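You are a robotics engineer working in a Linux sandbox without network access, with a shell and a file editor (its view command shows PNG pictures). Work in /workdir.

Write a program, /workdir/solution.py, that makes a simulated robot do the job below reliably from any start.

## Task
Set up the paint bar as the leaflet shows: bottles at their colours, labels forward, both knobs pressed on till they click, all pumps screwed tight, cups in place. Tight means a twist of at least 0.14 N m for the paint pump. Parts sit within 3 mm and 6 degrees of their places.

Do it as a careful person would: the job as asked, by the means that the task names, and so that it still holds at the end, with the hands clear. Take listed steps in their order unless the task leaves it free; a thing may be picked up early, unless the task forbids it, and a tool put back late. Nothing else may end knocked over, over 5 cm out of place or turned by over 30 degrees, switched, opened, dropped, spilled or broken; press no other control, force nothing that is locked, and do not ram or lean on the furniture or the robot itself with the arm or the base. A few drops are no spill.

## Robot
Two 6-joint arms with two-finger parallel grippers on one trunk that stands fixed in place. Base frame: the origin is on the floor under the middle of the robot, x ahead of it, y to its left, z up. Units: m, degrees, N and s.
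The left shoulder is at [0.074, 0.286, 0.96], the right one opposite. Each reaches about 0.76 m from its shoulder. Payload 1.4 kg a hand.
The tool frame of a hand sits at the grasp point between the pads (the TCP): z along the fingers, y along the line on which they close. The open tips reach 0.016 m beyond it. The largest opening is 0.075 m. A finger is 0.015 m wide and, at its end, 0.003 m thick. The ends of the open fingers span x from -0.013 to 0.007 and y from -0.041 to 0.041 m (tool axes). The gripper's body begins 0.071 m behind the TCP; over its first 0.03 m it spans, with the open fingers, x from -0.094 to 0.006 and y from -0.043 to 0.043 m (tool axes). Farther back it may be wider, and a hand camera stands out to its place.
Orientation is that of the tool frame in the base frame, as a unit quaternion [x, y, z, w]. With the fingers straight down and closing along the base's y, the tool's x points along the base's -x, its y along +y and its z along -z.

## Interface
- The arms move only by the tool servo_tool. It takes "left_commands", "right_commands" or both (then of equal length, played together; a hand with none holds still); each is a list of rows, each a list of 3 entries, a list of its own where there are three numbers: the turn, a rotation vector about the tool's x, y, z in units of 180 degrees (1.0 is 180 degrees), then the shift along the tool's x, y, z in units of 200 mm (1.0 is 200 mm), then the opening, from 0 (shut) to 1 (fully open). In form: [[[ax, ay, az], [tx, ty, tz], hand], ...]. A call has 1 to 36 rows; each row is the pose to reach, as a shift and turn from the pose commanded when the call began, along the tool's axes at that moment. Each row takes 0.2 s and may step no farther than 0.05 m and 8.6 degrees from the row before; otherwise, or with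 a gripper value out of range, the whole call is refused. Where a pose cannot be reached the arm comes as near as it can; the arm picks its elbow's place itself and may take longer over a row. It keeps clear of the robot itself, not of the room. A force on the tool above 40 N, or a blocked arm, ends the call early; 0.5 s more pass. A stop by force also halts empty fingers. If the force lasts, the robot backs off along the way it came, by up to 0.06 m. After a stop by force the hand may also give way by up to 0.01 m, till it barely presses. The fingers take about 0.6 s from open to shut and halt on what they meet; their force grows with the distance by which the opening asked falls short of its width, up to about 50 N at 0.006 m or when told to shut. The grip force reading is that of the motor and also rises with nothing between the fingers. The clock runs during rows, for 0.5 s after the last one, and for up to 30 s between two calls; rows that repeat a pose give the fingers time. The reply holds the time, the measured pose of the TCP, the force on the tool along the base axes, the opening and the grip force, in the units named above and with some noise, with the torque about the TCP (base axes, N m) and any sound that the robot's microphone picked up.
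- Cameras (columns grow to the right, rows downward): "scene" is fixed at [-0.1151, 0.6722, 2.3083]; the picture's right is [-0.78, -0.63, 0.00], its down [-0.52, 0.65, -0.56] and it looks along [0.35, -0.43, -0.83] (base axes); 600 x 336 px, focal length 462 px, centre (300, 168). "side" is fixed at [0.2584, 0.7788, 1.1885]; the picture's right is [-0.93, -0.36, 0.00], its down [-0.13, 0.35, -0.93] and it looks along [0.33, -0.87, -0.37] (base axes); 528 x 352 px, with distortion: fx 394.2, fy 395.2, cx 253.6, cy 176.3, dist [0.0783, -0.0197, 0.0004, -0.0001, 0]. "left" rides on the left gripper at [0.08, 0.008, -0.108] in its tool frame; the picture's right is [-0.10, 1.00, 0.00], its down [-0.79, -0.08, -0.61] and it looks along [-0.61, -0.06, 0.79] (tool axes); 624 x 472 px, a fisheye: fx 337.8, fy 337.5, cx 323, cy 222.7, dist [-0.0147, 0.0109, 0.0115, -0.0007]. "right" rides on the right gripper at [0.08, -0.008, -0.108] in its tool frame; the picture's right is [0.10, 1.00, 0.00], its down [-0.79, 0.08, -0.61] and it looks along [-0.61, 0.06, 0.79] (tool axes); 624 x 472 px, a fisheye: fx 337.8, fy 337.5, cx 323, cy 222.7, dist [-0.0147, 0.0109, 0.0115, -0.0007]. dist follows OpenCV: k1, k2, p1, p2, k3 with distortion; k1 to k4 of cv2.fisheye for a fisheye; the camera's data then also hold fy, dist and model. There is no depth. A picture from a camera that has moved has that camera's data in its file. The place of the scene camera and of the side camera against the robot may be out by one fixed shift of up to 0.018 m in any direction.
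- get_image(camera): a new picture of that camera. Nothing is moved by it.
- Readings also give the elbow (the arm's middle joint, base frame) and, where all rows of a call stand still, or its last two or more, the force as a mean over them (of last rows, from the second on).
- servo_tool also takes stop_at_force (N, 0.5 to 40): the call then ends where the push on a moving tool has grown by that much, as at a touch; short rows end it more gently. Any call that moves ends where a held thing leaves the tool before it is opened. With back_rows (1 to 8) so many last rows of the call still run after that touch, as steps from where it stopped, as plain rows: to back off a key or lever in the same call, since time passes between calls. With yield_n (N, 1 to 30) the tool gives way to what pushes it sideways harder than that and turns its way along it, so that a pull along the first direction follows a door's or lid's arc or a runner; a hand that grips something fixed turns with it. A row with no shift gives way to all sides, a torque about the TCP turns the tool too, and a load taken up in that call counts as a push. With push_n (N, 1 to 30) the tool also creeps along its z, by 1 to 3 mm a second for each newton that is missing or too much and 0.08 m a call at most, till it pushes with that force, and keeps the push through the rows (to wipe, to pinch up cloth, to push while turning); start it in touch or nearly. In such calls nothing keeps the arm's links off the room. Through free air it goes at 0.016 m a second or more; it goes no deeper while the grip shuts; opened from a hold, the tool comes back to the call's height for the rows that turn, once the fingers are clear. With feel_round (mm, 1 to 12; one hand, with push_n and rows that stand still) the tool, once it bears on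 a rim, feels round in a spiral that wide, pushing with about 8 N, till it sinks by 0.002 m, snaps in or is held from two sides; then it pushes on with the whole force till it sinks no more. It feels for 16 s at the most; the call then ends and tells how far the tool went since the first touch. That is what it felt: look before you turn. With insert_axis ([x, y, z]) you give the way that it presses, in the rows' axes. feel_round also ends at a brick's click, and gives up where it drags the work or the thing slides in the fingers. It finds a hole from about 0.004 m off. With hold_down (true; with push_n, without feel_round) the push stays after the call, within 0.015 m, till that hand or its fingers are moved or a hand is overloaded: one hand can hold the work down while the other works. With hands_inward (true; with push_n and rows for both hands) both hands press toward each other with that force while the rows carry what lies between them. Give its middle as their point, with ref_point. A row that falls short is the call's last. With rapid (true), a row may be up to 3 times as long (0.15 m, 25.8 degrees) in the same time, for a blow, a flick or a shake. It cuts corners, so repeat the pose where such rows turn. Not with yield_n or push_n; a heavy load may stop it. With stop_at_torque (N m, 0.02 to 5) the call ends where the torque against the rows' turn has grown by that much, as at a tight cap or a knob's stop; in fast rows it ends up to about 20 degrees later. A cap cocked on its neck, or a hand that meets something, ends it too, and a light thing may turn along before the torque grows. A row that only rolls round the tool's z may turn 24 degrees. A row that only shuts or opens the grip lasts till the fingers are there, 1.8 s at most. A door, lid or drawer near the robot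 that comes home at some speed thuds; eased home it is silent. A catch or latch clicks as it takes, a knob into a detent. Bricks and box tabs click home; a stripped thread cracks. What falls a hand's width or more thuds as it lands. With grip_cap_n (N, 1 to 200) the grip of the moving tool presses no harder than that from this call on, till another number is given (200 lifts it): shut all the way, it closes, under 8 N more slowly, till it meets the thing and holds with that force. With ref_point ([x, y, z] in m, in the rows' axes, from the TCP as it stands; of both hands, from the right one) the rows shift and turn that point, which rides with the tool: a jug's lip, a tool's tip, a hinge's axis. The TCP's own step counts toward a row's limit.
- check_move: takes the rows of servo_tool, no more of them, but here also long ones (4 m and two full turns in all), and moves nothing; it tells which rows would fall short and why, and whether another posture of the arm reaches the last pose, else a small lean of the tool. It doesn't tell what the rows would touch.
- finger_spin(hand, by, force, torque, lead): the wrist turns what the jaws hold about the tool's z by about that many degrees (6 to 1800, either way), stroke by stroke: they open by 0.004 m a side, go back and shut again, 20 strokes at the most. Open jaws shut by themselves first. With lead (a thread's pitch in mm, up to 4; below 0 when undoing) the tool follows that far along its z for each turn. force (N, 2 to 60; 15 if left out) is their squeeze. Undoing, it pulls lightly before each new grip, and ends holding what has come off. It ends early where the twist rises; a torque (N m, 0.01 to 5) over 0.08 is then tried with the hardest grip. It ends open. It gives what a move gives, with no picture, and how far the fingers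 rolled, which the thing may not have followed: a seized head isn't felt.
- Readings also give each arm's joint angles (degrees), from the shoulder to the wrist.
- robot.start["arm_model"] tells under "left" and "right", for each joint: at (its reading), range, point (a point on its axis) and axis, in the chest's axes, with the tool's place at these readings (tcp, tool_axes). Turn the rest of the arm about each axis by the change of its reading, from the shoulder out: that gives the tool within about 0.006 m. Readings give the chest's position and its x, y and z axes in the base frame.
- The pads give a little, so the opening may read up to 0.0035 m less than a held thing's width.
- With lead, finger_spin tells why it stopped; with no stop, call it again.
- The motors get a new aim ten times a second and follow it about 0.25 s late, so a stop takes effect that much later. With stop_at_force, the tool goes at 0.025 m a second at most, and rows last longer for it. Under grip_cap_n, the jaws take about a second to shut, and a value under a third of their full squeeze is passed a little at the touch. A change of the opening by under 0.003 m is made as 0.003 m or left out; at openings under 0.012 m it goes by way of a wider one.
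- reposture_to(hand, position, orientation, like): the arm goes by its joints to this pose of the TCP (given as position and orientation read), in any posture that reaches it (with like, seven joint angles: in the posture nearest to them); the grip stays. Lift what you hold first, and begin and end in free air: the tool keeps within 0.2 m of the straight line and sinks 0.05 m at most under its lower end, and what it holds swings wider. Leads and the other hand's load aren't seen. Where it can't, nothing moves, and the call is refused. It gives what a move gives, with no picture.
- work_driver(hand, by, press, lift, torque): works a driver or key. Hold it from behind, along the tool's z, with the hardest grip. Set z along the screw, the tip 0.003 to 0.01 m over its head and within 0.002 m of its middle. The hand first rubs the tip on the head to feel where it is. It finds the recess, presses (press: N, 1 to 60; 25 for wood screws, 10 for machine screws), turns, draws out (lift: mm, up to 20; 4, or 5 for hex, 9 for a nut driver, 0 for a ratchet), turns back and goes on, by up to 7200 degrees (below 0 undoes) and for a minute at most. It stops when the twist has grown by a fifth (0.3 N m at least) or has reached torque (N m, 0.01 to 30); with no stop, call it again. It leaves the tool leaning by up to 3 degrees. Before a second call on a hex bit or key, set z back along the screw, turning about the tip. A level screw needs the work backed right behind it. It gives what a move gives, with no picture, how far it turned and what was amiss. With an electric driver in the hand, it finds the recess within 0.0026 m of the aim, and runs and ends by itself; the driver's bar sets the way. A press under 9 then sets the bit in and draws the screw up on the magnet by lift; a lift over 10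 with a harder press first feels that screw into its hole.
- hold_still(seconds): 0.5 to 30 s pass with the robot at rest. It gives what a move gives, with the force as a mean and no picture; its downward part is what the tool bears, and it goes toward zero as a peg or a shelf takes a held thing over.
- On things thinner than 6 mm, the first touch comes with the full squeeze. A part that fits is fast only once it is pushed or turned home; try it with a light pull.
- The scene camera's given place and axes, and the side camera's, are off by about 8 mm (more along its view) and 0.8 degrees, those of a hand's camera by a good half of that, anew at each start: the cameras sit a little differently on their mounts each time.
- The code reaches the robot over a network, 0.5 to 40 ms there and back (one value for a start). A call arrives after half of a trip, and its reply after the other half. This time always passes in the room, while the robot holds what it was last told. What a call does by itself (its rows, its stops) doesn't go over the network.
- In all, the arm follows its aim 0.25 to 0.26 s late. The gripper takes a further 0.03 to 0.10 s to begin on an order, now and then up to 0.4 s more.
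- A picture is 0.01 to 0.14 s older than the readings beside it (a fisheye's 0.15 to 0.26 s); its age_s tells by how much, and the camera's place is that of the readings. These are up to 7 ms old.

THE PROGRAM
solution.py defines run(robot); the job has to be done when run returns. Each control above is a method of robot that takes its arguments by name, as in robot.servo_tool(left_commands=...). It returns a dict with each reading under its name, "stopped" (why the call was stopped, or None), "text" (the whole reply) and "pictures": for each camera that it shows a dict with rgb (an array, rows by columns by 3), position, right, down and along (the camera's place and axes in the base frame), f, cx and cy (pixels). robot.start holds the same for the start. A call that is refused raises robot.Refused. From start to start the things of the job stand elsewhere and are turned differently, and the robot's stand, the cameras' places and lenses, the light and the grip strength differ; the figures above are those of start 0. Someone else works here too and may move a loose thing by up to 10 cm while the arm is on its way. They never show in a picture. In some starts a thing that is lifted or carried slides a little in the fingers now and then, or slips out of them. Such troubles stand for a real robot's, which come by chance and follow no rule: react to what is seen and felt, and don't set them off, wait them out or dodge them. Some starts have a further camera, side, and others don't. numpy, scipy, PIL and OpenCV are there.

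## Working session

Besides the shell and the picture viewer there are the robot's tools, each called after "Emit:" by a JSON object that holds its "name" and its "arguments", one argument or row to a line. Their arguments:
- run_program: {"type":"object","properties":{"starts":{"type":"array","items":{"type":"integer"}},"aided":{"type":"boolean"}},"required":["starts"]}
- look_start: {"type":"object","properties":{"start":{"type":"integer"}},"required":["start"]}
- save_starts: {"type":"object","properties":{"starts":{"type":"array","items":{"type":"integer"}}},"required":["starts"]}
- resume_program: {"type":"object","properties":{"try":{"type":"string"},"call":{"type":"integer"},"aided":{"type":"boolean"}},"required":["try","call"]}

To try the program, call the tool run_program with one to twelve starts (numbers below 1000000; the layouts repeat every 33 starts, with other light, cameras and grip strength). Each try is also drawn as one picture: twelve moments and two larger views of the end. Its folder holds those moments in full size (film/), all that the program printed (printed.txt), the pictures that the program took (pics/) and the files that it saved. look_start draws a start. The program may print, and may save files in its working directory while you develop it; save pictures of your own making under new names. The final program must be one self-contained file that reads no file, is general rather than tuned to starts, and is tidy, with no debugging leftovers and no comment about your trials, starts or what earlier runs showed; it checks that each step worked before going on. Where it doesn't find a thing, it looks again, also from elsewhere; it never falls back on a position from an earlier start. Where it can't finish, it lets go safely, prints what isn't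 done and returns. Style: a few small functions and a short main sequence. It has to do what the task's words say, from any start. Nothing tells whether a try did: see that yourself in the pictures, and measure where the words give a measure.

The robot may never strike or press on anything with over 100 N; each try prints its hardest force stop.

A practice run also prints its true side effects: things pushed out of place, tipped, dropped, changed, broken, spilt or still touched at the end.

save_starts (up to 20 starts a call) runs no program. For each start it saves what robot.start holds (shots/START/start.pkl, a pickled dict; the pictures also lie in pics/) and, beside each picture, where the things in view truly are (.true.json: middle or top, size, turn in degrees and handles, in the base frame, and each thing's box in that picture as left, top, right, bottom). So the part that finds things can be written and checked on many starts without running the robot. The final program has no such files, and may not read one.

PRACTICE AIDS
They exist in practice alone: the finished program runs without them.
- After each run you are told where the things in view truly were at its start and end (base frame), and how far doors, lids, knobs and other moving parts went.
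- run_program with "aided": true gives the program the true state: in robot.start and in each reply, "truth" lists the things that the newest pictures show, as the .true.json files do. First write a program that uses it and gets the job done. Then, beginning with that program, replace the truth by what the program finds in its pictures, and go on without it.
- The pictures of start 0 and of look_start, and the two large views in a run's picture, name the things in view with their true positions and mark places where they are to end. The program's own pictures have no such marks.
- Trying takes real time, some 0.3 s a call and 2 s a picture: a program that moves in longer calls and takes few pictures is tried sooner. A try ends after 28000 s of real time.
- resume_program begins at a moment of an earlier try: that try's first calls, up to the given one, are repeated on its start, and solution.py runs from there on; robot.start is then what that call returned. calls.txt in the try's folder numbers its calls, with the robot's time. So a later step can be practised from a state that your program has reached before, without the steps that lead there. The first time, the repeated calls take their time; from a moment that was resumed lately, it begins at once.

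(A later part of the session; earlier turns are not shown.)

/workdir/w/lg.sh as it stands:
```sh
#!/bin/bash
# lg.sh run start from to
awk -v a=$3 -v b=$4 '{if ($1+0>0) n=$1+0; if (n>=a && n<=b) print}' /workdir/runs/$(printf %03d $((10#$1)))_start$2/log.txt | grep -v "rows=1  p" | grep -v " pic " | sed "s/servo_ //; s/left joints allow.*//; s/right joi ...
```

```bash
cd /workdir/w; grep -n '^#' ../runs/024_start7/log.txt | grep -v 'look \|turned' | awk -F: '$1>1580' | cut -c1-230 | head -60; cat sv.py | head -30
```

```text
1592:#  stroke left 21 w 32.2 14.5 pump true [-29.  28. 107.] yaw 43 tilt 0 z [0.775, 0.918] | mine [-29.2  26.7 106.3] yaw -50.0 tilt 0.3
1621:#  stroke left 17 w 31.7 16.8 pump true [-35.  36. 105.] yaw -157 tilt 0 z [0.773, 0.917] | mine [-34.9  36.5 104.5] yaw 110.0 tilt 0.3
1650:#  stroke left 21 w 32.2 14.1 pump true [-29.  28. 104.] yaw 43 tilt 0 z [0.772, 0.916] | mine [-29.3  26.7 103.3] yaw -50.0 tilt 0.2
1670:#  done pump true [-38.  32. 102.] yaw -99 tilt 0 z [0.771, 0.914] | mine [-38.7  30.1 102.3] yaw -170.0 tilt 0.2
1671:#  [pump8] call 1302 t=1974 cpu=322
1678:#  take pump right cost 2.8 tilt 21 w 33 signs [ 3.9 -0.6 -1.8 -2. ]
1699:#  width 32.0 pump true [335. 156.  39.] yaw 131 tilt 90 z [0.754, 0.804] | mine [332.4 160.8  42.7] yaw -51.1 tilt 90.4
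1715:#  SETBACK the pump is not to be seen over its seat | line_up < lower_in < insert < insert < install
1716:#  [trouble1337] call 1337 t=2030 cpu=330
1744:#  missing []
1755:#  SETBACK the pump is not to be seen over its seat | line_up < lower_in < insert < insert < install
1756:#  [trouble1371] call 1371 t=2075 cpu=337
1787:#  missing []
1790:#  SETBACK the right arm was stopped in row 13 (right hand): the arm was blocked; the commanded pose is now the measured one | take_stop < play < _p < follow < _f < travel < set_down < put_away < free_hands < fetch < install
1791:#  [trouble1401] call 1401 t=2112 cpu=344
1825:#  missing []
1827:#  SETBACK the right arm was stopped in row 16 (right hand): the arm was blocked; the commanded pose is now the measured one | take_stop < play < _p < follow < _f < travel < set_down < put_away < free_hands < fetch < install
1828:#  [trouble1433] call 1433 t=2146 cpu=348
1867:#  missing []
1870:#  SETBACK the right arm has met something | review < follow < _f < travel < set_down < put_away < free_hands < fetch < install
1871:#  [trouble1471] call 1471 t=2187 cpu=351
1905:#  missing []
1908:#  SETBACK the right arm was stopped in row 8 (right hand): the arm was blocked; the commanded pose is now the measured one | take_stop < play < _p < follow < _f < travel < set_down < put_away < free_hands < fetch < install
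1909:#  [trouble1504] call 1504 t=2226 cpu=354
1946:#  missing []
1948:#  SETBACK the right arm was stopped in row 9 (right hand): the arm was blocked; the commanded pose is now the measured one | take_stop < play < _p < follow < _f < travel < set_down < put_away < free_hands < fetch < install
1949:#  [trouble1539] call 1539 t=2259 cpu=356
1984:#  missing []
1986:#  SETBACK the right arm was stopped in row 8 (right hand): the arm was blocked; the commanded pose is now the measured one | take_stop < play < _p < follow < _f < travel < set_down < put_away < free_hands < fetch < install
1987:#  [trouble1572] call 1572 t=2295 cpu=360
2023:#  missing []
2025:#  SETBACK the right arm was stopped in row 7 (right hand): the arm was blocked; the commanded pose is now the measured one | take_stop < play < _p < follow < _f < travel < set_down < put_away < free_hands < fetch < install
2026:#  [trouble1606] call 1606 t=2331 cpu=364
2028:#  SETBACK the right arm was stopped in row 7 (right hand): the arm was blocked; the commanded pose is now the measured one | take_stop < play < _p < follow < _f < travel < set_down < put_away < free_hands < fetch < install
2029:#  [trouble1607] call 1607 t=2334 cpu=364
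2066:#  missing []
2072:#  SETBACK the right arm has met something | review < follow < _f < travel < set_down < put_away < free_hands < fetch < install
2073:#  [trouble1647] call 1647 t=2381 cpu=369
2122:#  missing []
2123:#  SETBACK there is no room for the pump | put_away < free_hands < fetch < install
2124:#  [trouble1693] call 1693 t=2472 cpu=438
2131:#  SETBACK the right arm cannot reach | follow < _f < glide < draw_clear < check_load < take_stock
2132:#  [trouble1697] call 1697 t=2504 cpu=438
2139:#  SETBACK the right arm cannot reach | follow < _f < glide < draw_clear < check_load < take_stock
2140:#  [trouble1701] call 1701 t=2506 cpu=438
2147:#  SETBACK the right arm cannot reach | follow < _f < glide < draw_clear < check_load < take_stock
2148:#  [trouble1705] call 1705 t=2508 cpu=439
2155:#  SETBACK the right arm cannot reach | follow < _f < glide < draw_clear < check_load < take_stock
2156:#  [trouble1709] call 1709 t=2510 cpu=439
2163:#  SETBACK the right arm cannot reach | follow < _f < glide < draw_clear < check_load < take_stock
2164:#  [trouble1713] call 1713 t=2512 cpu=439
2171:#  SETBACK the right arm cannot reach | follow < _f < glide < draw_clear < check_load < take_stock
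2172:#  [trouble1717] call 1717 t=2513 cpu=440
2173:#  SETBACK there is no room for the pump | put_away < free_hands
2174:#  [trouble1717] call 1717 t=2513 cpu=449
2178:#  SETBACK the right arm cannot reach | follow < _f < glide < draw_clear < check_load < take_stock
2179:#  [trouble1719] call 1719 t=2523 cpu=449
2186:#  SETBACK the right arm cannot reach | follow < _f < glide < draw_clear < check_load < take_stock
2187:#  [trouble1723] call 1723 t=2525 cpu=449
2194:#  SETBACK the right arm cannot reach | follow < _f < glide < draw_clear < check_load < take_stock
# sv.py run start calls... : overlay of belief on looks ; call:name crops round a thing
from vis import *
def getview(run,st,n):
    v=View.__new__(View); v.rgb,v.free,v.dist,v.focal,v.middle,v.table,v.camera,things,state,scr,v.tool,v.width=pickle.load(open(f'/workdir/runs/{int(run):03d}_start{st}/v_{n}.pkl','rb'))
    v.screens=[(Balls(*b),np.eye(4)) for b in scr]; v.things=things; v.before=pickle.loads(state); return v
def show(v,name=None,scale=1.5,half=80):
    S=[(KINDS[n].shape,T) for n,T in v.things if 'tray' not in n and n!='leaflet']
    if name: scale=450/(2*half)
    im=draw(v,[(s,T,(0,255,0)) for s,T in S],scale,S+v.screens)
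    if name:
        c=min((apply(T,KINDS[n].shape.centre) for n,T in v.things if n==name),key=lambda p:norm(v.pixels(p)-(312,200))+300*norm(p-v.camera[:3,3])); c=(v.pixels(c)*scale).astype(int); h=225
        im=cv2.copyMakeBorder(im,h,h,h,h,0); c=np.clip(c,0,[im.shape[1]-2*h,im.shape[0]-2*h]); im=im[c[1]:c[1]+2*h,c[0]:c[0]+2*h]
    return im
if __name__=='__main__':
    ims=[]; run,st=sys.argv[1:3]; labels=[]
    for a in sys.argv[3:]:
        if '/' in a: run,st=a.split('/'); continue
        n,*r=a.split(':'); ims.append(show(getview(run,st,n),r[0] if r else None,1.1,int(r[1]) if len(r)>1 else 80)); labels.append(f'{st}.{n}')
    sheet(ims,3 if ims[0].shape[1]==450 else 2,'/workdir/w/a.png',labels)
```

View /workdir/runs/024_start7/film.png

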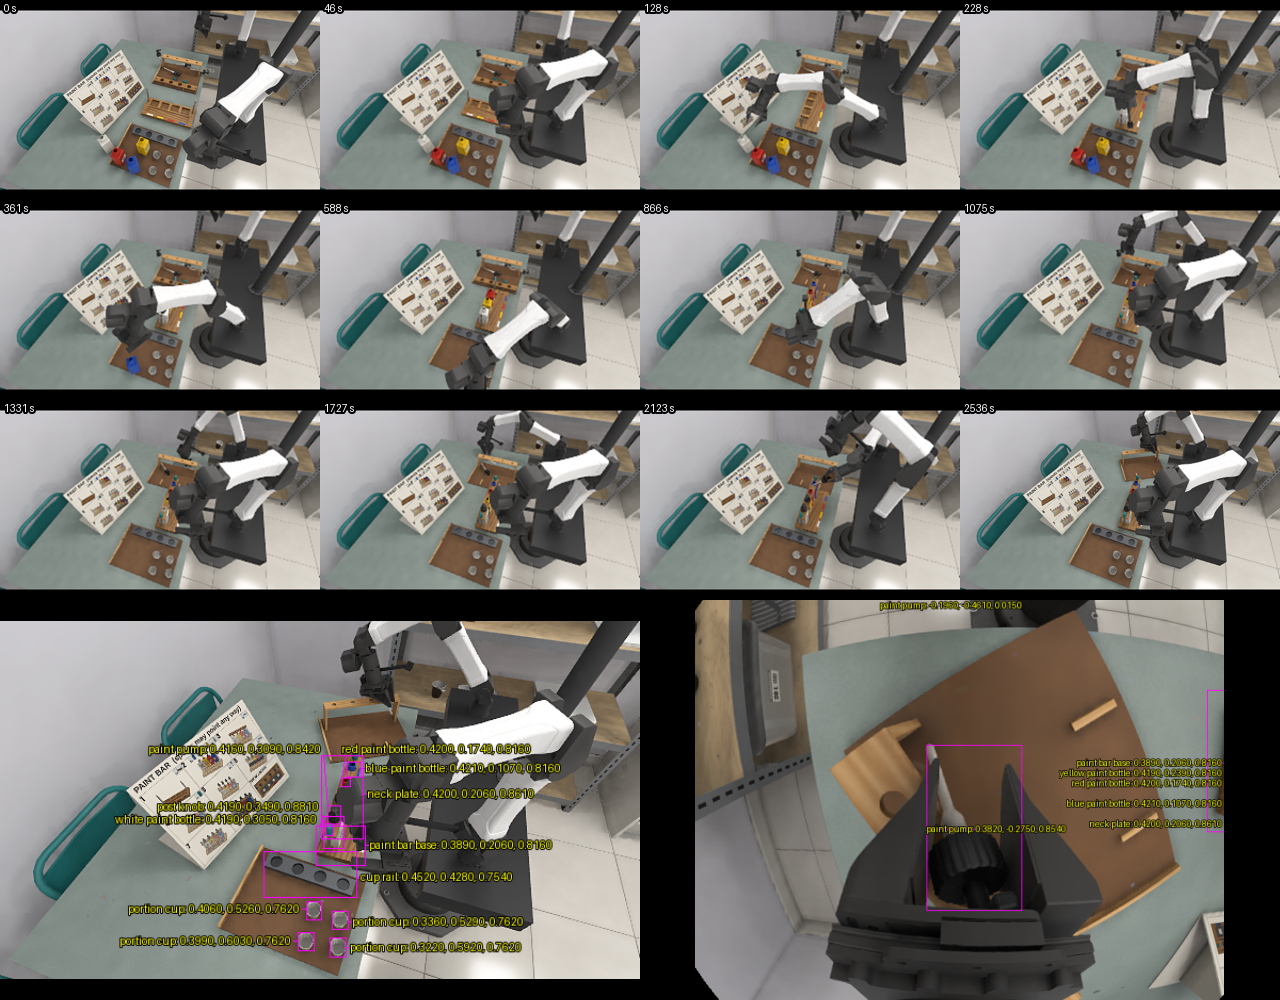

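```bash
cd /workdir/w; W=200 ./lg.sh 24 7 1308 1345; W=200 ./lg.sh 24 7 728 756; ls ../runs/024_start7/v_13[1-4]*.pkl ../runs/024_start7/v_7[2-5]*.pkl | xargs -n1 basename | tr '\n' ' '
```

```text
1308 t=1992.3 r rows=3 p=[531.3 -62.1 856.6] F=[-1.0, -0.5, -0.8] w=49.9 err=[ 1.3 -0.2 -4. ] 0.4 
1309 t=1996.7 r rows=19 p=[524.2 -81.8 806.2] F=[-0.3, 0.3, 0.5] w=49.9 err=[-0.9 0. 2.7] 0.4 
# look 1311 r pum 0.50/112(3)
1312 t=1998.7 r rows=3 p=[530.5 -88.3 786. ] F=[-1.1, -0.5, 0.3] w=49.9 err=[-1.3 0.1 2. ] 0.3 
1313 t=1999.6 r rows=2 p=[533. -87. 784.] F=[-0.5, 0.2, 0.1] w=49.9 err=[ 1.2 1.4 -0.1] 0.2 
# look 1315 r pum 0.41/111(1)
1316 t=2001.6 r rows=3 p=[541.4 -91.6 766. ] F=[-1.2, -0.7, -0.3] w=49.9 err=[3.2 0.7 0.7] 0.3 
1317 t=2002.6 r rows=2 p=[541.1 -90.5 764.9] F=[0.2, -0.2, -1.3] w=49.9 err=[ 2.8 1.7 -0.6] 0.6 
1318 t=2003.5 r rows=2 p=[538.6 -91. 764.7] F=[1.0, 1.9, 0.3] w=49.9 err=[ 0.8 0.2 -0.8] 0.3 
1319 t=2004.4 r rows=2 p=[535.3 -91.8 764.4] F=[0.6, 1.3, -0.2] w=49.9 err=[-2. -1.8 -1.1] 0.6 
1320 t=2005.4 r rows=2 p=[536.7 -90.4 764.7] F=[1.0, 0.1, -0.3] w=49.9 err=[-0.5 -0.5 -0.8] 0.1 
1321 t=2007.1 r rows=1 {'grip_cap_n': 30} p=[536.5 -89.2 765.2] F=[0.8, 0.3, 0.2] w=32.0 
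1322 t=2008.0 r rows=2 p=[538.5 -87.2 777.3] F=[0.2, 0.7, -1.3] w=32.0 err=[2. 2.1 2.1] 0.4 
# look 1324 r pum 0.32/93(3)
# width 32.0 pump true [335. 156. 39.] yaw 131 tilt 90 z [0.754, 0.804] | mine [332.4 160.8 42.7] yaw -51.1 tilt 90.4
1325 t=2013.1 r rows=11 p=[ 481.6 -55.4 1057.5] F=[0.0, 0.4, 0.2] w=31.7 err=[ 0.5 -0.4 2.3] 0.7 
1326 t=2015.3 r rows=8 p=[463.4 -0.7 981.9] F=[-0.1, 0.8, -0.4] w=31.7 err=[-0.6 -1.6 2.3] 0.5 
1327 t=2016.8 r rows=5 p=[466.4 36.4 955.9] F=[1.8, 2.0, 0.3] w=31.7 err=[-0.5 1.4 -2.9] 0.6 
1328 t=2018.7 r rows=7 p=[468.6 113. 984.7] F=[-0.3, -2.5, -0.4] w=31.7 err=[ 0.4 -1.6 2. ] 0.5 
1329 t=2020.7 r rows=7 p=[ 453.4 168.9 1017.7] F=[0.3, 0.7, -0.2] w=31.7 err=[ 0.5 0.9 -4. ] 0.6 
1330 t=2021.8 r rows=3 p=[ 436.1 177.2 1002.3] F=[0.5, 0.4, -0.3] w=31.7 err=[ 1. 1.2 -2.6] 0.1 
1331 t=2022.8 l rows=1 {'grip_cap_n': 200} p=[ 264.6 473.9 1028.3] F=[0.2, 0.5, 0.2] w=75.0 
1332 t=2027.2 l rows=19 p=[ 312. 287.4 1085.8] F=[0.4, 0.0, 0.4] w=75.0 err=[-0.5 0.8 -1.1] 0.5 
1333 t=2028.1 r rows=2 p=[ 434.5 177.8 1002. ] F=[0.9, 1.2, -0.2] w=31.7 err=[ 1.2 -0.9 0.1] 0.5 
# look 1335 r pum 0.15/98!(2) pla 0.75/10(1) kno 0.75/25(1) pum 0.53/67(1) pum 0.43/37(1)
# look 1337 l bas 0.67/104(2) pum 0.08/62!(1)
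# SETBACK the pump is not to be seen over its seat | line_up < lower_in < insert < insert < install
# [trouble1337] call 1337 t=2030 cpu=330
# look 1339 r pum 0.16/97!(3) pla 0.69/12(1) kno 0.77/25(0) pum 0.53/67(0) pum 0.45/37(1)
1340 t=2031.8 r rows=2 p=[ 432.8 179.1 1002.1] F=[0.4, 1.9, -0.1] w=31.7 err=[-1. 1. 0.6] 0.1 
1341 t=2036.2 l rows=19 p=[ 267. 473.1 1029.8] F=[-0.2, -1.1, -0.8] w=75.0 err=[ 0.2 -0.5 -0.2] 0.2 
1342 t=2037.7 l rows=5 p=[ 300.9 387.6 1021.4] F=[-0.3, 0.3, 0.5] w=75.0 err=[1.9 1.5 0.3] 0.2 
1345 t=2044.6 l rows=4 p=[ 381.3 356.7 1035.6] F=[-1.5, 0.3, -1.0] w=75.0 err=[-0.3 -0.9 -0. ] 0.3 
728 t=1082.0 r rows=7 p=[ 588.8 -192.5 881.3] F=[-0.3, -0.8, 0.8] w=49.8 err=[-1.5 0. 2.7] 0.2 
# look 730 r pum 0.35/89!(1)
731 t=1084.0 r rows=3 p=[ 601.5 -184.4 865.3] F=[-1.1, -0.3, 0.7] w=49.8 err=[-2.6 -0.6 -3.2] 0.5 
732 t=1085.0 r rows=2 p=[ 606.9 -180.4 872.2] F=[-0.9, 0.6, -0.8] w=49.8 err=[3.3 0.8 3.4] 0.5 
# look 734 r pum 0.36/89!(1)
735 t=1087.0 r rows=3 p=[ 617.9 -170.2 857.9] F=[-0.4, -0.4, 0.8] w=49.8 err=[ 1.6 0.4 -0.1] 0.4 
736 t=1087.9 r rows=2 p=[ 617.6 -169.4 858.5] F=[1.1, -0.5, -0.2] w=49.8 err=[1.4 0.5 0.2] 0.3 
737 t=1088.8 r rows=2 p=[ 614.3 -170. 855.6] F=[0.8, 0.0, 0.7] w=49.8 err=[-1.9 -0.1 -2.7] 0.5 
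738 t=1089.8 r rows=2 p=[ 616.4 -169.8 857.8] F=[0.7, 0.1, -0.7] w=49.8 err=[ 0.2 0.1 -0.4] 0.2 
739 t=1091.3 r rows=1 {'grip_cap_n': 30} p=[ 616.3 -169.3 858. ] F=[-1.7, -0.5, 0.7] w=31.5 
740 t=1093.9 r rows=10 p=[ 608.6 -174.2 953.1] F=[1.3, -0.6, -4.0] w=31.7 err=[ -7.5 -4.4 -29.9] 4.2 
# look 742 r pum 0.13/102!(1)
# width 31.7 pump true [376. 206. 167.] yaw 18 tilt 10 z [0.833, 0.981] | mine [383.7 192.5 172.7] yaw -61.9 tilt 20.5
743 t=1096.0 r rows=3 p=[ 609.8 -172.1 1026. ] F=[0.4, -0.8, -1.0] w=31.7 err=[ 2.4 2.5 32.5] 3.9 
744 t=1097.9 r rows=7 p=[611.3 -44.4 988. ] F=[0.2, -0.4, 0.1] w=31.7 err=[ 3.4 5.2 21.5] 2.2 
745 t=1101.5 r rows=15 p=[ 437.7 304.9 1024.3] F=[-2.1, -3.2, -0.1] w=31.7 err=[ 4.9 3.6 10. ] 1.3 
746 t=1102.7 l rows=1 {'grip_cap_n': 200} p=[ 265. 473.8 1030.3] F=[0.4, -0.1, 0.2] w=74.9 
747 t=1105.1 l rows=9 p=[ 369.5 382.4 1057.6] F=[-0.4, -0.6, -0.4] w=74.9 err=[-1.8 -0.8 0.4] 0.3 
748 t=1106.0 r rows=2 p=[431.9 301. 984.5] F=[0.8, 0.8, -0.9] w=31.7 err=[ -0.1 -1. -27.1] 2.3 
749 t=1107.2 r rows=3 p=[ 433.6 301. 1016.4] F=[2.6, 2.5, 0.3] w=31.7 err=[ 1.6 -1. 4.9] 0.5 
# look 751 r pum 0.13/103!(3)
# look 753 l bas 0.74/23(1) pum 0.14/89!(3) kno 0.82/30(7)
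# SETBACK the pump is not to be seen over its seat | line_up < lower_in < insert < insert < install
# [trouble753] call 753 t=1109 cpu=151
# look 755 r pum 0.16/101!(2)
756 t=1110.9 r rows=2 p=[ 431.9 301.2 1016.8] F=[0.8, 1.5, -0.4] w=31.7 err=[0. 0.9 1.3] 0.2 
v_1311.pkl v_1315.pkl v_132.pkl v_1324.pkl v_1335.pkl v_1337.pkl v_1339.pkl v_72.pkl v_725.pkl v_730.pkl v_734.pkl v_742.pkl v_751.pkl v_753.pkl v_755.pkl 
```

```bash
cd /workdir/w; python sv.py 24 7 1311:pump:130 1315:pump:130 1324:pump:130 1335:pump:130 1337:pump:130 742:pump:130; cat ../src/65_grips.py; cat ../src/25_kinds.py
```

```text
# ---------------------------------------------------------------- ways to hold the things

GRIP = np.dtype([("pose", float, (4, 4)), ("width", float), ("opening", float), ("cost", float), ("final", bool), ("skew", float)])
ROUND = np.arange(0, 360, 10)


def grips(point, depth, width, opening, azimuths, tilts, rolls=(0, 180), best=0, cost=0.0, final=True, skews=(0,)):
    """Grips in a thing's own axes (mm, degrees), with the finger tips this deep past the point.
    The point is turned by each azimuth. Those that are not final only serve to lay the thing elsewhere.
    Fingers that come skew swing the thing round as they shut."""
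    azimuth, tilt, roll, skew = grid(azimuths, tilts, rolls, skews)
    found = np.zeros(len(tilt), GRIP)
    points = rot(2, rad(azimuth)) @ np.array(point) / 1e3
    found["pose"] = tool_pose(points, rad(azimuth), rad(tilt), rad(roll)) @ at(z=depth / 1e3 - 0.016)
    found["width"], found["opening"], found["final"], found["skew"] = width / 1e3, opening / 1e3, final, rad(skew)
    found["cost"] = cost + abs(tilt - best) / 60 + abs(skew) / 12
    return found


def as_taken(grips):
    """The grips as the fingers come to them."""
    taken = grips.copy()
    taken["pose"] = grips["pose"] @ at(yaw=grips["skew"])
    return taken


def usable(shape, *families):
    """The grips in which the hand, but for its finger tips, is clear of the thing, both shut and open."""
    found = np.concatenate(families)
    for version, key, room in ((np.copy, "width", 0.004), (as_taken, "opening", 0.0)):
        balls = hand_balls(found[key] + room)
        free = clearance([(shape, np.eye(4))], apply(version(found)["pose"], balls[..., :3]), balls[..., 3])
        found = found[((free > np.clip(-0.1 * balls[..., 2] - 0.002, 0.0005, 0.01)) | (balls[..., 2] > 0.004)).all(1)]
    return found


GRIPS = {
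    "base": usable(BASE, *[grips((way * BACK_ROW, y, 24), 9, 16.6, 42, [90 * way], (0, 15, 30, 45), cost=abs(y) / 2)
                           for way in (1, -1) for y in (0, 66, -66)],
                   *[grips((x, way * 61.4, 24), 9, 11.3, 36, [90 - 90 * way], (0, 15, 30, 45), cost=0.5) for way in (1, -1) for x in (33, -33)]),
    **dict.fromkeys(COLOURS, usable(
        BOTTLES["white"], grips((0, 0, 123.5), 10, 22, 50, ROUND, (0, 15, 30, 45, 60, 75, 88), best=20),
        *[grips((0, 0, z), 4, 47.2, opening, (0, 90, 180, 270), np.arange(30, 151, 15), best=60, cost=cost + abs(z - 60) / 40, final=False)
          for z in (20, 40, 60, 85) for opening, cost in ((66, 1), (58, 2))])),
    "plate": usable(PLATE, *[grips((x, 0, 4), 5, 42, opening, (0, 180), (0, 10, 20, 30, 45), cost=cost + abs(x) / 30)
                             for x in range(-66, 67, 22) for opening, cost in ((62, 0), (53, 1))]),
    "knob": usable(KNOB, *[grips((0, 0, 3), depth, 18.4, 36, ROUND, np.arange(0, 140, 10), best=45, cost=cost) for depth, cost in ((6.5, 0), (3.5, 0.5))],
                   grips((0, 0, 0), 5, 29, 44, ROUND, [90], (90, 270), best=90, cost=1, final=False)),
    "pump": usable(PUMP, *[grips((0, 0, z), depth, 33, 50, ROUND, np.arange(0, 130, 10), best=30, cost=cost) for z, depth, cost in ((0, 9, 0), (2, 4, 0.4))],
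                   *[grips((0, 0, z), 4.5, width, width + 18, ROUND, np.arange(30, 151, 15), best=90, cost=cost, final=False)
                     for z, width, cost in ((-22, 12, 0.5), (-55, 6, 1), (30, 21, 1))],
                   *[grips((0, 0, z), 4, 6, 20, ROUND, np.arange(30, 151, 10), best=90, cost=cost, final=False, skews=(-26, -13, 0, 13, 26))
                     for z, cost in ((-78, 1.2), (-100, 1.5))],
                   *[grips((0, 0, z), 2, width, width + 10, np.arange(0, 360, 7.5), np.arange(20, 161, 10), best=90, cost=3, final=False, skews=skews)
                     for z, width, skews in ((30, 21, (-10, 0, 10)), (17, 9, (-10, 0, 10)), (-100, 6, (-26, -13, 0, 13, 26)))],
                   *[grips(point, 4, width, width + 10, ROUND, [90], (90, 270), best=90, cost=cost, final=False, skews=(-13, 0, 13))
                     for point, width, cost in (((-12, 0, 0), 18, 1), ((-9.5, 0, 30), 10.8, 3))]),
    "rail": usable(RAIL, grips((0, 0, 10), 4, 46, 66, (0, 180), (0, 15, 30, 45), final=False),
                   grips((2, 0, 16), 6, 32, 44, (90, 270), (0, 20, 40, 45, 50), best=45),
                   *[grips((x, y, 16), 6, 6, 20, (0, 180), (0, 15, 30), cost=0.5) for x in (33, -33) for y in (20, -20)]),
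    "cup": usable(CUP, grips((0, 0, 29), 7, 38, 53, ROUND, (0, 15, 30, 45), best=15),
                  grips((0, 0, 24), 6, 37.5, 53, ROUND, (45, 55, 65), best=15, cost=1),
                  *[grips((0, 0, z), 6, width, 53, ROUND, tilts, best=90, cost=2, final=False)
                    for z, width, tilts in ((20, 37, (75, 90, 105)), (12, 34.5, (120, 135, 150)))]),
}
# From above, with the wrist over the thing: the shut fingers just over a knob, and the grips that turn a pump.
WORKING_GRIPS = {
    "knob": usable(KNOB, grips((0, 0, 14.5), -5, 0, 0, ROUND, (5, 10, 15, 25), [0], best=10)),
    "pump": usable(Shape(PUMP.solids, bulges=[Prism(None, 12, 18, 26, 35, 21.5)]),
                   grips((0, 0, 3), 5, 33, 45, ROUND, (5, 15, 25, 35), [0], best=15),
                   grips((-2, 0, 30), 4, 21, 34, (-20, -10, 0, 10, 20, 160, 170, 180, 190, 200), (5, 15, 25, 35), [0], best=15, cost=9)),
}


def turns(count, span=360):
    return at(yaw=rad(span) * np.arange(count) / count)


def lying(z, lean=90):
    return pose(rot(1, rad(lean)), (0, 0, z))


# A kind of thing: how many there are, groups of poses in which it may rest (but for x and y), a point that
# shows a telling paint, how many places to try, the edge support that proves it, how far it may lean
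# (degrees), how far to the left of the base it is laid out, its weight (N), and how it may lie after a fall.
Kind = namedtuple("Kind", "shape number rests key seeds proof lean sides weight fallen", defaults=[0.0, []])
TABLE, TRAY_TOP = 0.74, 0.746
STANDING = at(z=0.743)
TOPPLING = (*COLOURS, "cup")
PERCHES = (0.012, 0.024, 0.038, 0.12, 0.14)
LEFT, RIGHT, MIDDLE = (0.0, 0.62), (-0.62, -0.08), (-0.25, 0.25)
KINDS = {
    "base": Kind(BASE, 1, [turns(72) @ at(z=TABLE)], ((33, -59, 24), "red"), 250, 0.4, 0.05, MIDDLE, 6.0),
    "left tray": Kind(TRAY, 1, [turns(1) @ at(z=TABLE)], ((0, 0, 6), "tray"), 2000, 0.2, 0.05, (0.15, 0.5)),
    "right tray": Kind(TRAY, 1, [turns(1) @ at(z=TABLE)], ((0, 0, 6), "tray"), 2000, 0.2, 0.05, (-0.5, -0.15)),
    "rack": Kind(RACK, 1, [turns(36, 180) @ at(z=TRAY_TOP)], ((0, 0, 105), "wood"), 1200, 0.33, 0.2, RIGHT),
    **{colour: Kind(BOTTLES[colour], 1, [turns(6, 90) @ STANDING], ((0, 0, 80), colour), 1500 if colour == "white" else 200, 0.3, 0.5, LEFT,
                    2.7, [turns(24) @ lying(TABLE + 0.026 * np.sin(rad(lean)), lean) for lean in (90, 65, 45, 25)]) for colour in COLOURS[::-1]},
    "plate": Kind(PLATE, 1, [turns(36, 180) @ at(z=0.753)], ((0, 0, 8), "wood"), 1500, 0.35, 1, RIGHT, 0.5, [turns(36, 180) @ STANDING]),
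    "rail": Kind(RAIL, 1, [turns(36, 180) @ STANDING], ((0, 0, 16), "slate"), 900, 0.35, 1.5, (-0.15, 0.6), 1.0),
    "leaflet": Kind(LEAFLET, 1, [turns(1) @ lying(TABLE, -65)], ((10, 0, 0), "white"), 2000, 0.2, 4, MIDDLE),
    "cup": Kind(CUP, 4, [turns(1) @ STANDING], ((0, 0, 20), "cup"), 3000, 0.4, 3, LEFT,
                0.0, [turns(12) @ lying(0.758, 82), turns(1) @ lying(0.775, 180)]),
    "knob": Kind(KNOB, 2, [turns(9, 180) @ lying(0.754), turns(1) @ at(z=0.76)], ((0, 0, 0), "teal"), 150, 0.5, 2, RIGHT),
    "pump": Kind(PUMP, 4, [turns(36) @ lying(0.76), turns(1) @ at(z=0.86), turns(6) @ lying(0.856, 15)], ((0, 0, 0), "black"), 500, 0.33, 5, RIGHT,
                 0.25, [turns(24) @ lying(z, lean) for z, lean in ((0.76, 110), (0.77, 135), (0.78, 70), (0.81, 50), (0.83, 30))]),
}
```

View /workdir/w/a.png

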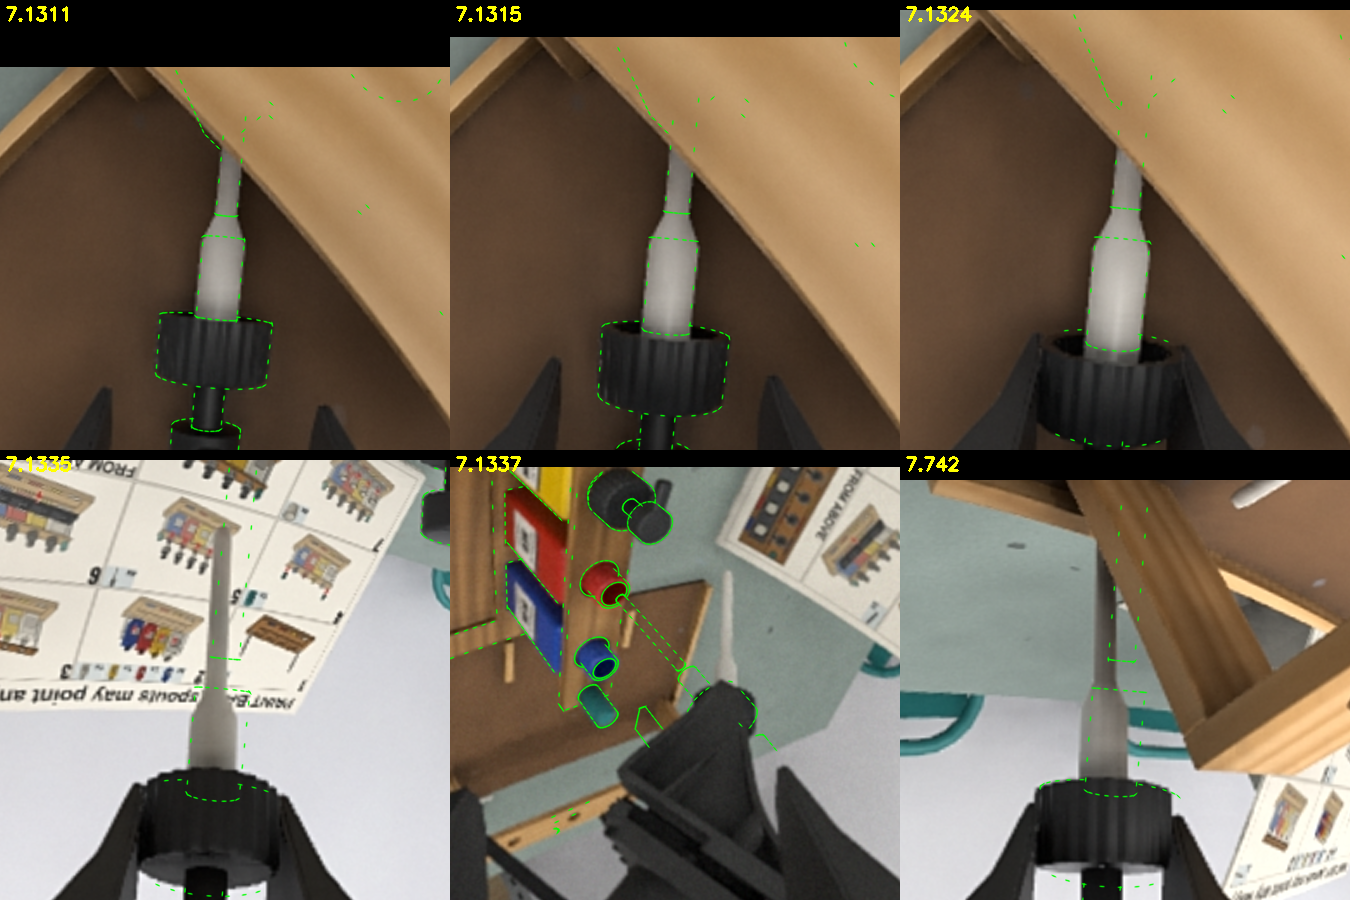

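```bash
cd /workdir/w; python sv.py 24 7 725 730 734 742; grep -n "look 725\|look 72[0-9]" ../runs/024_start7/log.txt | cut -c1-150; grep -n "RACK" ../src/20_shapes.py
```

```text
922:#  look 725 r pum 0.38/90(2) pum 0.83/14(2)
158:RACK = Shape([Prism("wood", 292, 40, 97.5, 105, crisp=True)] + [Prism("wood", 8, 40, 0, 97.5, x) for x in (-142, 142)],
```

View /workdir/w/a.png

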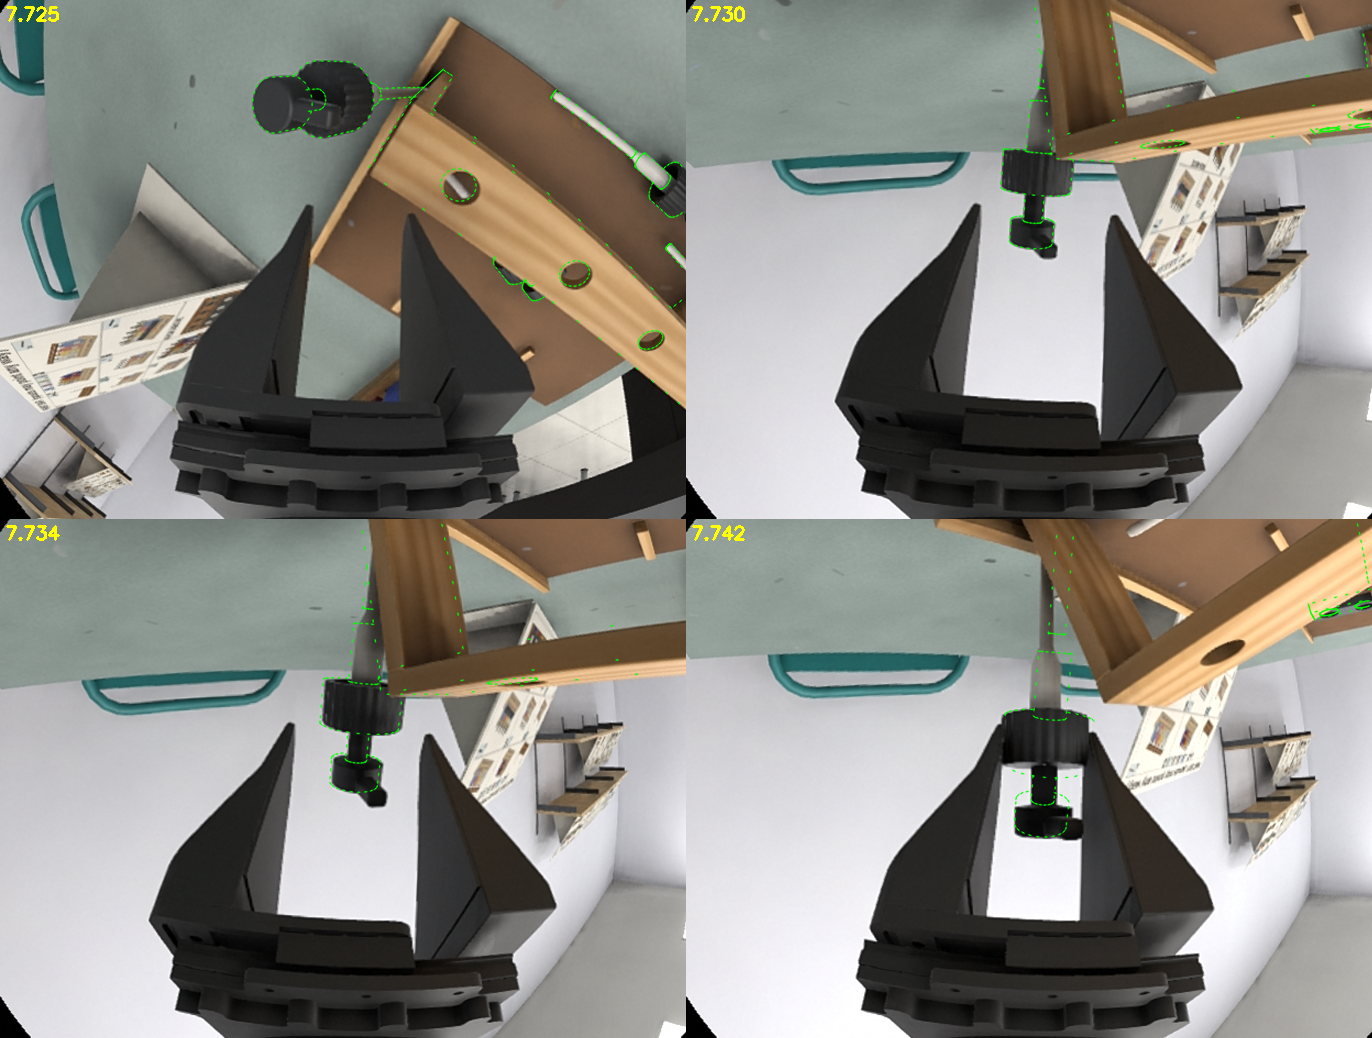

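```bash
cd /workdir/w; cat t72.py | head -30; python t72.py 2>&1 | tail -50 | cut -c1-170
```

```text
import glob,re
for f in sorted(glob.glob('/workdir/runs/0[12][0-9]_start*/log.txt')):
    L=open(f,errors='ignore').read().split('\n'); take=None; t0=None; p0=None
    for i,l in enumerate(L):
        if l.startswith('#  take'): take=l.split()[2]+' '+' '.join(l.split()[6:10])
        m=re.match(r'(\d+) t=([\d.]+) .*p=\[([^\]]*)\].* w=([\d.]+)',l)
        if m and 'grip_cap_n' in l and float(m[4])>2: t0=float(m[2]); p0=m[3]; n0=int(m[1])
        if m and 'left the tool' in l:
            nxt=next((x for x in L[i:] if 'SETBACK' in x),'').split('|')[-1].replace('take_stop < play < follow < _f < ','')
            print(f.split('/')[3],m[1],take,'dt %.1f'%(float(m[2])-t0),'from',[round(float(v)) for v in p0.split()],'at',[round(float(v)) for v in m[3].split()],nxt[:50])
018_start10 428 red tilt 30 w 22 dt 1.5 from [471, 459, 877] at [479, 461, 920]  glide < take < take < fetch < install
018_start2 1686 rail tilt 45 w 32 dt 6.7 from [414, 138, 768] at [442, 122, 1024]  travel < insert < install
018_start3 127 white tilt 60 w 22 dt 1.7 from [669, 213, 869] at [675, 211, 915]  glide < take < take < fetch < install
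018_start3 1894 rail tilt 30 w 6 dt 5.9 from [480, -185, 927] at [355, -435, 1025]  travel < park < free_hands
018_start6 88 white tilt 45 w 22 dt 1.6 from [704, 207, 880] at [712, 206, 926]  glide < take < take < fetch < install
018_start6 160 white tilt 45 w 22 dt 1.4 from [706, 208, 876] at [719, 206, 944]  glide < take < take < fetch < install
018_start6 1273 pump tilt 52 w 33 dt 20.0 from [429, -54, 894] at [416, -29, 893]  turn_once < screw_on < install
018_start8 1415 rail tilt 30 w 6 dt 3.7 from [513, 381, 764] at [534, 329, 840]  travel < insert < install
020_start15 85 white tilt 30 w 22 dt 1.5 from [575, 224, 873] at [578, 224, 908]  glide < take < take < fetch < install
020_start15 1712 pump tilt 42 w 33 dt 14.8 from [432, -176, 896] at [451, -181, 894]  turn_once < screw_on < install
020_start15 1780 pump tilt 42 w 33 dt 8.5 from [428, -180, 889] at [447, -190, 889]  turn_once < screw_on < install
020_start16 775 pump tilt 30 w 33 dt 15.5 from [441, -20, 897] at [448, 9, 893]  turn_once < screw_on < install
020_start18 467 knob tilt 0 w 18 dt 4.8 from [313, -331, 763] at [308, -204, 792]  travel < set_down < fetch < install
021_start22 1228 cup tilt 45 w 38 dt 4.7 from [460, 232, 776] at [389, 113, 887]  travel < insert < install
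021_start24 137 yellow tilt 30 w 22 dt 1.5 from [529, 270, 878] at [540, 269, 924]  glide < take < take < fetch < install
021_start24 1273 pump tilt 25 w 33 dt 8.9 from [437, -66, 894] at [453, -51, 893]  twist_on < turn_once < screw_on < install
021_start25 1310 cup tilt 45 w 38 dt 3.2 from [458, 409, 784] at [460, 409, 814]  glide < take < take < fetch < install
021_start25 1311 cup tilt 45 w 38 dt 3.6 from [458, 409, 784] at [460, 410, 814]  take_stop < play < pause < snap < snap < look < _
021_start26 1078 pump tilt 11 w 33 dt 13.2 from [427, -113, 894] at [447, -99, 891]  glide < turn_once < screw_on < install
022_start31 141 yellow tilt 30 w 22 dt 6.5 from [517, 276, 878] at [537, -7, 935]  travel < insert < install
022_start33 740 pump tilt 41 w 33 dt 18.7 from [432, 8, 897] at [444, 38, 892]  twist_on < turn_once < screw_on < install
023_start35 413 knob tilt 39 w 18 dt 4.6 from [369, -361, 758] at [318, -298, 878]  take_stop < play < _p < follow < _f < travel < in
023_start40 334 blue tilt 30 w 22 dt 9.1 from [490, 616, 873] at [563, 152, 929]  take_stop < play < _p < follow < _f < travel < in
023_start6 370 plate tilt 20 w 42 dt 1.7 from [518, -294, 767] at [520, -298, 798]  take_stop < play < _p < follow < _f < glide < tak
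023_start6 943 pump tilt 27 w 33 dt 5.3 from [436, 5, 895] at [416, -2, 883]  take_stop < play < _p < follow < _f < twist_on < 
024_start7 439 plate tilt 10 w 42 dt 1.4 from [422, 3, 770] at [423, 3, 802]  take_stop < play < _p < follow < _f < glide < tak
024_start71 1684 pump tilt 52 w 33 dt 16.3 from [483, -180, 894] at [499, -187, 892]  take_stop < play < _p < follow < _f < twist_on < 
024_start72 1270 pump tilt 10 w 33 dt 9.2 from [427, -118, 892] at [445, -100, 891]  take_stop < play < _p < follow < _f < glide < tur
024_start82 1705 pump tilt 35 w 33 dt 8.9 from [455, -197, 894] at [465, -186, 892]  take_stop < play < _p < follow < _f < twist_on < 
024_start84 61 None dt 1.6 from [450, -70, 775] at [462, -62, 826]  take_stop < play < _p < follow < _f < glide < set
024_start84 584 blue tilt 45 w 22 dt 1.4 from [482, 368, 868] at [487, 369, 905]  take_stop < play < _p < follow < _f < glide < tak
024_start87 175 red tilt 60 w 22 dt 4.9 from [717, 374, 862] at [713, 303, 928]  _p < follow < _f < travel < insert < insert < ins
024_start90 1380 pump tilt 13 w 33 dt 8.3 from [436, -66, 892] at [456, -53, 894]  take_stop < play < _p < follow < _f < glide < tur
```

```bash
cd /workdir; cat src/40_belief.py | sed -n 1,125p; sed -n 60,144p src/30_views.py
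```

```text
# ---------------------------------------------------------------- what the robot believes

def spread(turn, shift):
    """The covariance of a nudge from its spreads in degrees and millimetres."""
    return np.diag(np.r_[rad(turn) * np.ones(3), np.array(shift) * np.ones(3) / 1e3]) ** 2


class Belief:
    """A Kalman filter over the errors of the joints, the cameras' mounts and the things' poses."""

    def __init__(self):
        self.cov, self.frames = np.zeros((0, 0)), []

    def enrol(self, frame, cov):
        frame.block = slice(len(self.cov), len(self.cov) + len(cov))
        self.cov = np.pad(self.cov, (0, len(cov)))
        self.frames.append(frame)
        self.loosen(frame, cov)

    def loosen(self, frame, cov, keep=1.0):
        """Adds doubt about a frame, and keeps the given share of its old error."""
        self.cov[frame.block] *= np.reshape(keep, (-1, 1))
        self.cov[:, frame.block] *= keep
        self.cov[frame.block, frame.block] += cov

    def doubt(self, slope):
        return slope @ self.cov @ slope.T

    def absorb(self, slope, doubt, found):
        gain = self.cov @ slope.T @ np.linalg.inv(np.eye(6) + found.information @ doubt)
        steps = gain @ found.pull
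        self.cov -= gain @ found.information @ slope @ self.cov
        self.cov = (self.cov + self.cov.T) / 2
        for frame in self.frames:
            frame.correct(steps[frame.block])


class Frame:
    """Something that rides on its parent, or stands in the room, at a pose that is not known exactly."""

    def __init__(self, belief, parent, local, cov):
        self.belief, self.parent, self.local = belief, parent, local
        belief.enrol(self, cov)

    @property
    def pose(self):
        return self.parent.pose @ self.local if self.parent else self.local

    def correct(self, step):
        self.local = nudged(self.local, step)

    def slope(self, point):
        """How the errors nudge a frame that rides on this one at the point."""
        slope = self.parent.slope(point) if self.parent else np.zeros((6, len(self.belief.cov)))
        R = self.parent.pose[:3, :3] if self.parent else np.eye(3)
        slope[:, self.block] += np.block([[R, 0 * R], [np.cross(R.T, point - self.pose[:3, 3]).T, R]])
        return slope

    def loosen(self, cov, keep=1.0):
        """Adds doubt that is given in the room's axes."""
        R = np.kron(np.eye(2), self.parent.pose[:3, :3] if self.parent else np.eye(3))
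        self.belief.loosen(self, R.T @ cov @ R, keep)

    def put(self, parent, T, cov):
        """Starts afresh at a pose in the room."""
        self.parent, self.local = parent, inv(parent.pose) @ T if parent else T
        self.loosen(cov, keep=0.0)


class Joints:
    """Where an arm truly is: its stand and its joints' zeros are off, it sags, it has slack, and its turret has play."""

    ZERO, SAG = rad([0.3, 0.5, 0.5, 2.8, 1.8, 2.8]), rad([0, 0.06, 0.15, 0.4, 0.4, 0.1])
    SLACK, PLAY = rad(0.12), rad(0.14)

    def __init__(self, belief, side, q):
        self.belief, self.side, self.q, self.lag, self.errors = belief, side, q, 0.0, np.zeros(18)
        self.stand = Frame(belief, None, at(*shoulder(side)), spread(0.5, (6, 4, 3)))
        belief.enrol(self, np.diag(np.r_[self.ZERO, self.SAG, np.full(6, self.SLACK)]) ** 2)
        self.correct(0)

    def basis(self, q):
        return np.c_[np.eye(6), np.diag(weight_torques(self.side, q)), np.eye(6)]

    def correct(self, step):
        self.errors += step
        self.mix, self.foot = self.basis(self.q), self.stand.pose @ at(*-shoulder(self.side))
        self.bias = self.mix @ self.errors - self.lag * np.eye(6)[0]
        self.pose = self.place(self.q)

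    def place(self, q):
        """The tool's true pose at these readings."""
        return self.foot @ forward(self.side, q + self.bias)

    def solve(self, T):
        """The readings at which the tool truly has this pose."""
        return inverse(self.side, inv(self.foot) @ T) - self.bias

    def room(self, q):
        """How far the readings are from the joints' ends, which come sooner where a joint's zero is off."""
        shift = 1.5 * self.bias
        return np.minimum(q + np.minimum(shift, 0) - JOINT_MIN, JOINT_MAX - q - np.maximum(shift, 0)).min(-1)

    def slope(self, point):
        slope = self.stand.slope(point)
        slope[:, self.block] = jacobian(self.side, self.q + self.bias, apply(inv(self.foot), point)) @ self.mix
        return slope

    def lag_at(self, q):
        return np.clip(self.lag + q[0] - self.q[0], -self.PLAY, self.PLAY)

    def stand_at(self, q, lag=None):
        """Takes a new reading; the farther the arm has moved, the less is left of its old slack."""
        keep = np.exp(-norm(q - self.q) / 1.5 - min(norm(q - self.q), 0.02))
        shares = np.r_[np.ones(12), np.full(6, keep)]
        self.belief.loosen(self, np.diag((1 - shares ** 2) * self.SLACK ** 2), shares)
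        self.q, self.lag = q, self.lag_at(q) if lag is None else lag
        self.correct((shares - 1) * self.errors)


    def explain(self, solids):
        """Keeps the pixels in which these shapes at these poses appear from voting."""
        self.voting = self.free.copy()
        for shape, T in solids:
            for prism in shape.solids:
                corners = apply(inv(self.camera) @ T, np.r_[prism.ring(prism.z0, 0.001), prism.ring(prism.z1, 0.001)])
                if len(corners := corners[corners[:, 2] > 0.02]):
                    cv2.fillConvexPoly(self.voting, cv2.convexHull(self.project(corners).astype(np.int32)), 0)

    def votes(self, points, paints):
        """How well the picture agrees that the points have these paints, and whether it shows them at all."""
        rows, columns = self.index(self.pixels(points))
        shown = self.voting[rows, columns]
        return self.chances[rows // 2, columns // 2, paints] * shown / 255, shown

    def edges_near(self, pixels, normals, paints, reach):
        """The best edges across each normal: their offsets in pixels, and their merits from 0 to 1."""
        steps = np.arange(-reach - 3, reach + 4)
        line = pixels[:, None] + steps[:, None] * normals[:, None]
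        sideways = np.array([-2.0, -1, 0, 1, 2])[:, None, None] * (normals[:, ::-1] * [1, -1])[:, None, None]
        colours = self.colours(line[:, None] + sideways).mean(1)
        change = norm(colours[:, 2:] - colours[:, :-2], axis=-1)
        before, here, after = change[:, 1:-3], change[:, 2:-2], change[:, 3:-1]
        inner, outer = tint(colours[:, 1:-5], self.table), tint(colours[:, 5:-1], self.table)
        contrast = np.minimum(norm((inner - outer) * [2, 2, 1], axis=-1), 2.5 * here / (colours[:, 3:-3].mean(-1) + 25))
        merits = contrast ** 2 / (contrast ** 2 + 0.15 ** 2) * (here >= before) * (here > after) * self.shows(line[:, 3:-3])
        inside = np.minimum(strangeness(inner, paints[:, None]), strangeness(tint(colours[:, :-6], self.table), paints[:, None]))
        alike = np.exp(-norm((inner - outer)[..., :2], axis=-1) / 0.08)
        merits *= np.where(paints[:, None] < 0, 0.7, (1 - 0.5 * alike) / (1 + (inside / 14) ** 2))
        offsets = steps[3:-3] + np.clip((before - after) / (2 * (before + after - 2 * here) - 1e-6), -0.5, 0.5)
        best = np.argsort(-merits, 1)[:, :2 + reach // 4]
        return np.take_along_axis(offsets, best, 1), np.take_along_axis(merits, best, 1)

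    def outline(self, shape, T, others=()):
        """The shape's visible edge points: pixels, normals, paints, and the shift along the normals for a nudge."""
        points, tangents, outwards, paints = shape.edges(apply(inv(T), self.camera[:3, 3]))
        seen = self.sees(apply(T, points), [(shape, T), *others])
        placed = apply(T, points[seen])
        pixels = self.pixels(placed)
        slopes = (self.pixels(placed[:, None] + 1e-5 * np.eye(3)) - pixels[:, None]) / 1e-5
        along, out = (np.einsum("ni,nij->nj", v[seen] @ T[:3, :3].T, slopes) for v in (tangents, outwards))
        normals = unit(along)[:, ::-1] * [1, -1]
        normals *= np.where((normals * out).sum(1) < 0, -1, 1)[:, None]
        shifts = np.einsum("nij,nj->ni", slopes, normals)
        return pixels, normals, paints[seen], np.c_[np.cross(placed - T[:3, 3], shifts), shifts]


Fit = namedtuple("Fit", "pose information pull support count")
BLUR = 0.3


def best_step(offsets, merits, slopes, start, blur):
    """From many first guesses, the step that lays the outline on most edges."""
    tries, size = 40 if blur > 1 else 1, len(start)
    steps = start + np.random.default_rng(0).normal(size=(tries, size)) * np.linspace(0, 1.5, tries)[:, None]
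    pairs = (slopes[:, :, None] * slopes[:, None]).reshape(len(slopes), -1)
    for width in np.geomspace(blur, 0.7, 9):
        near = merits * np.exp(-0.5 * ((offsets - ((steps - start) @ slopes.T)[..., None]) / width) ** 2)
        total = near.sum(-1) + 1e-9
        weights = np.minimum(total, 1) / (2 * width ** 2)
        aims = (near * offsets).sum(-1) / total + slopes @ start
        steps = np.linalg.solve((weights @ pairs).reshape(-1, size, size) + np.eye(size), ((weights * aims) @ slopes)[..., None])[..., 0]
    best = np.argmax(near.max(-1).sum(1) - 0.5 * (steps ** 2).sum(1))
    return steps[best], near[best].max(-1), aims[best]


def fit(view, shape, guess, doubt, others=()):
    """Lays the shape's outline on the picture's edges, near a guess of the given covariance.
    The step is in units of that doubt; its last entry lets blur swell or shrink the outline."""
    values, vectors = np.linalg.eigh(doubt)
    root, step, reach = vectors * np.sqrt(np.maximum(values, 0)), np.zeros(7), 60
    while True:
        pixels, normals, paints, slopes = view.outline(shape, nudged(guess, root @ step[:6]), others)
        if len(pixels) < 8:
            return Fit(guess, np.zeros((6, 6)), np.zeros(6), 0.0, 0)
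        reach = int(np.clip(3 * np.percentile(norm(slopes @ root, axis=1), 80), 3, max(reach // 2, 3)))
        offsets, merits = view.edges_near(pixels, normals, paints, reach)
        swell = np.full(len(pixels), BLUR)
        step, hits, aims = best_step(offsets - BLUR * step[6], merits, np.c_[slopes @ root, swell], step, max(reach / 4, 1))
        if reach == 3:
            weights = hits / (0.15 + 0.012 * len(hits))
            weighted = slopes.T * weights - np.outer(slopes.T @ weights, weights) / (weights.sum() + BLUR ** -2)
            return Fit(nudged(guess, root @ step[:6]), weighted @ slopes, weighted @ aims, hits.mean(), len(hits))
```

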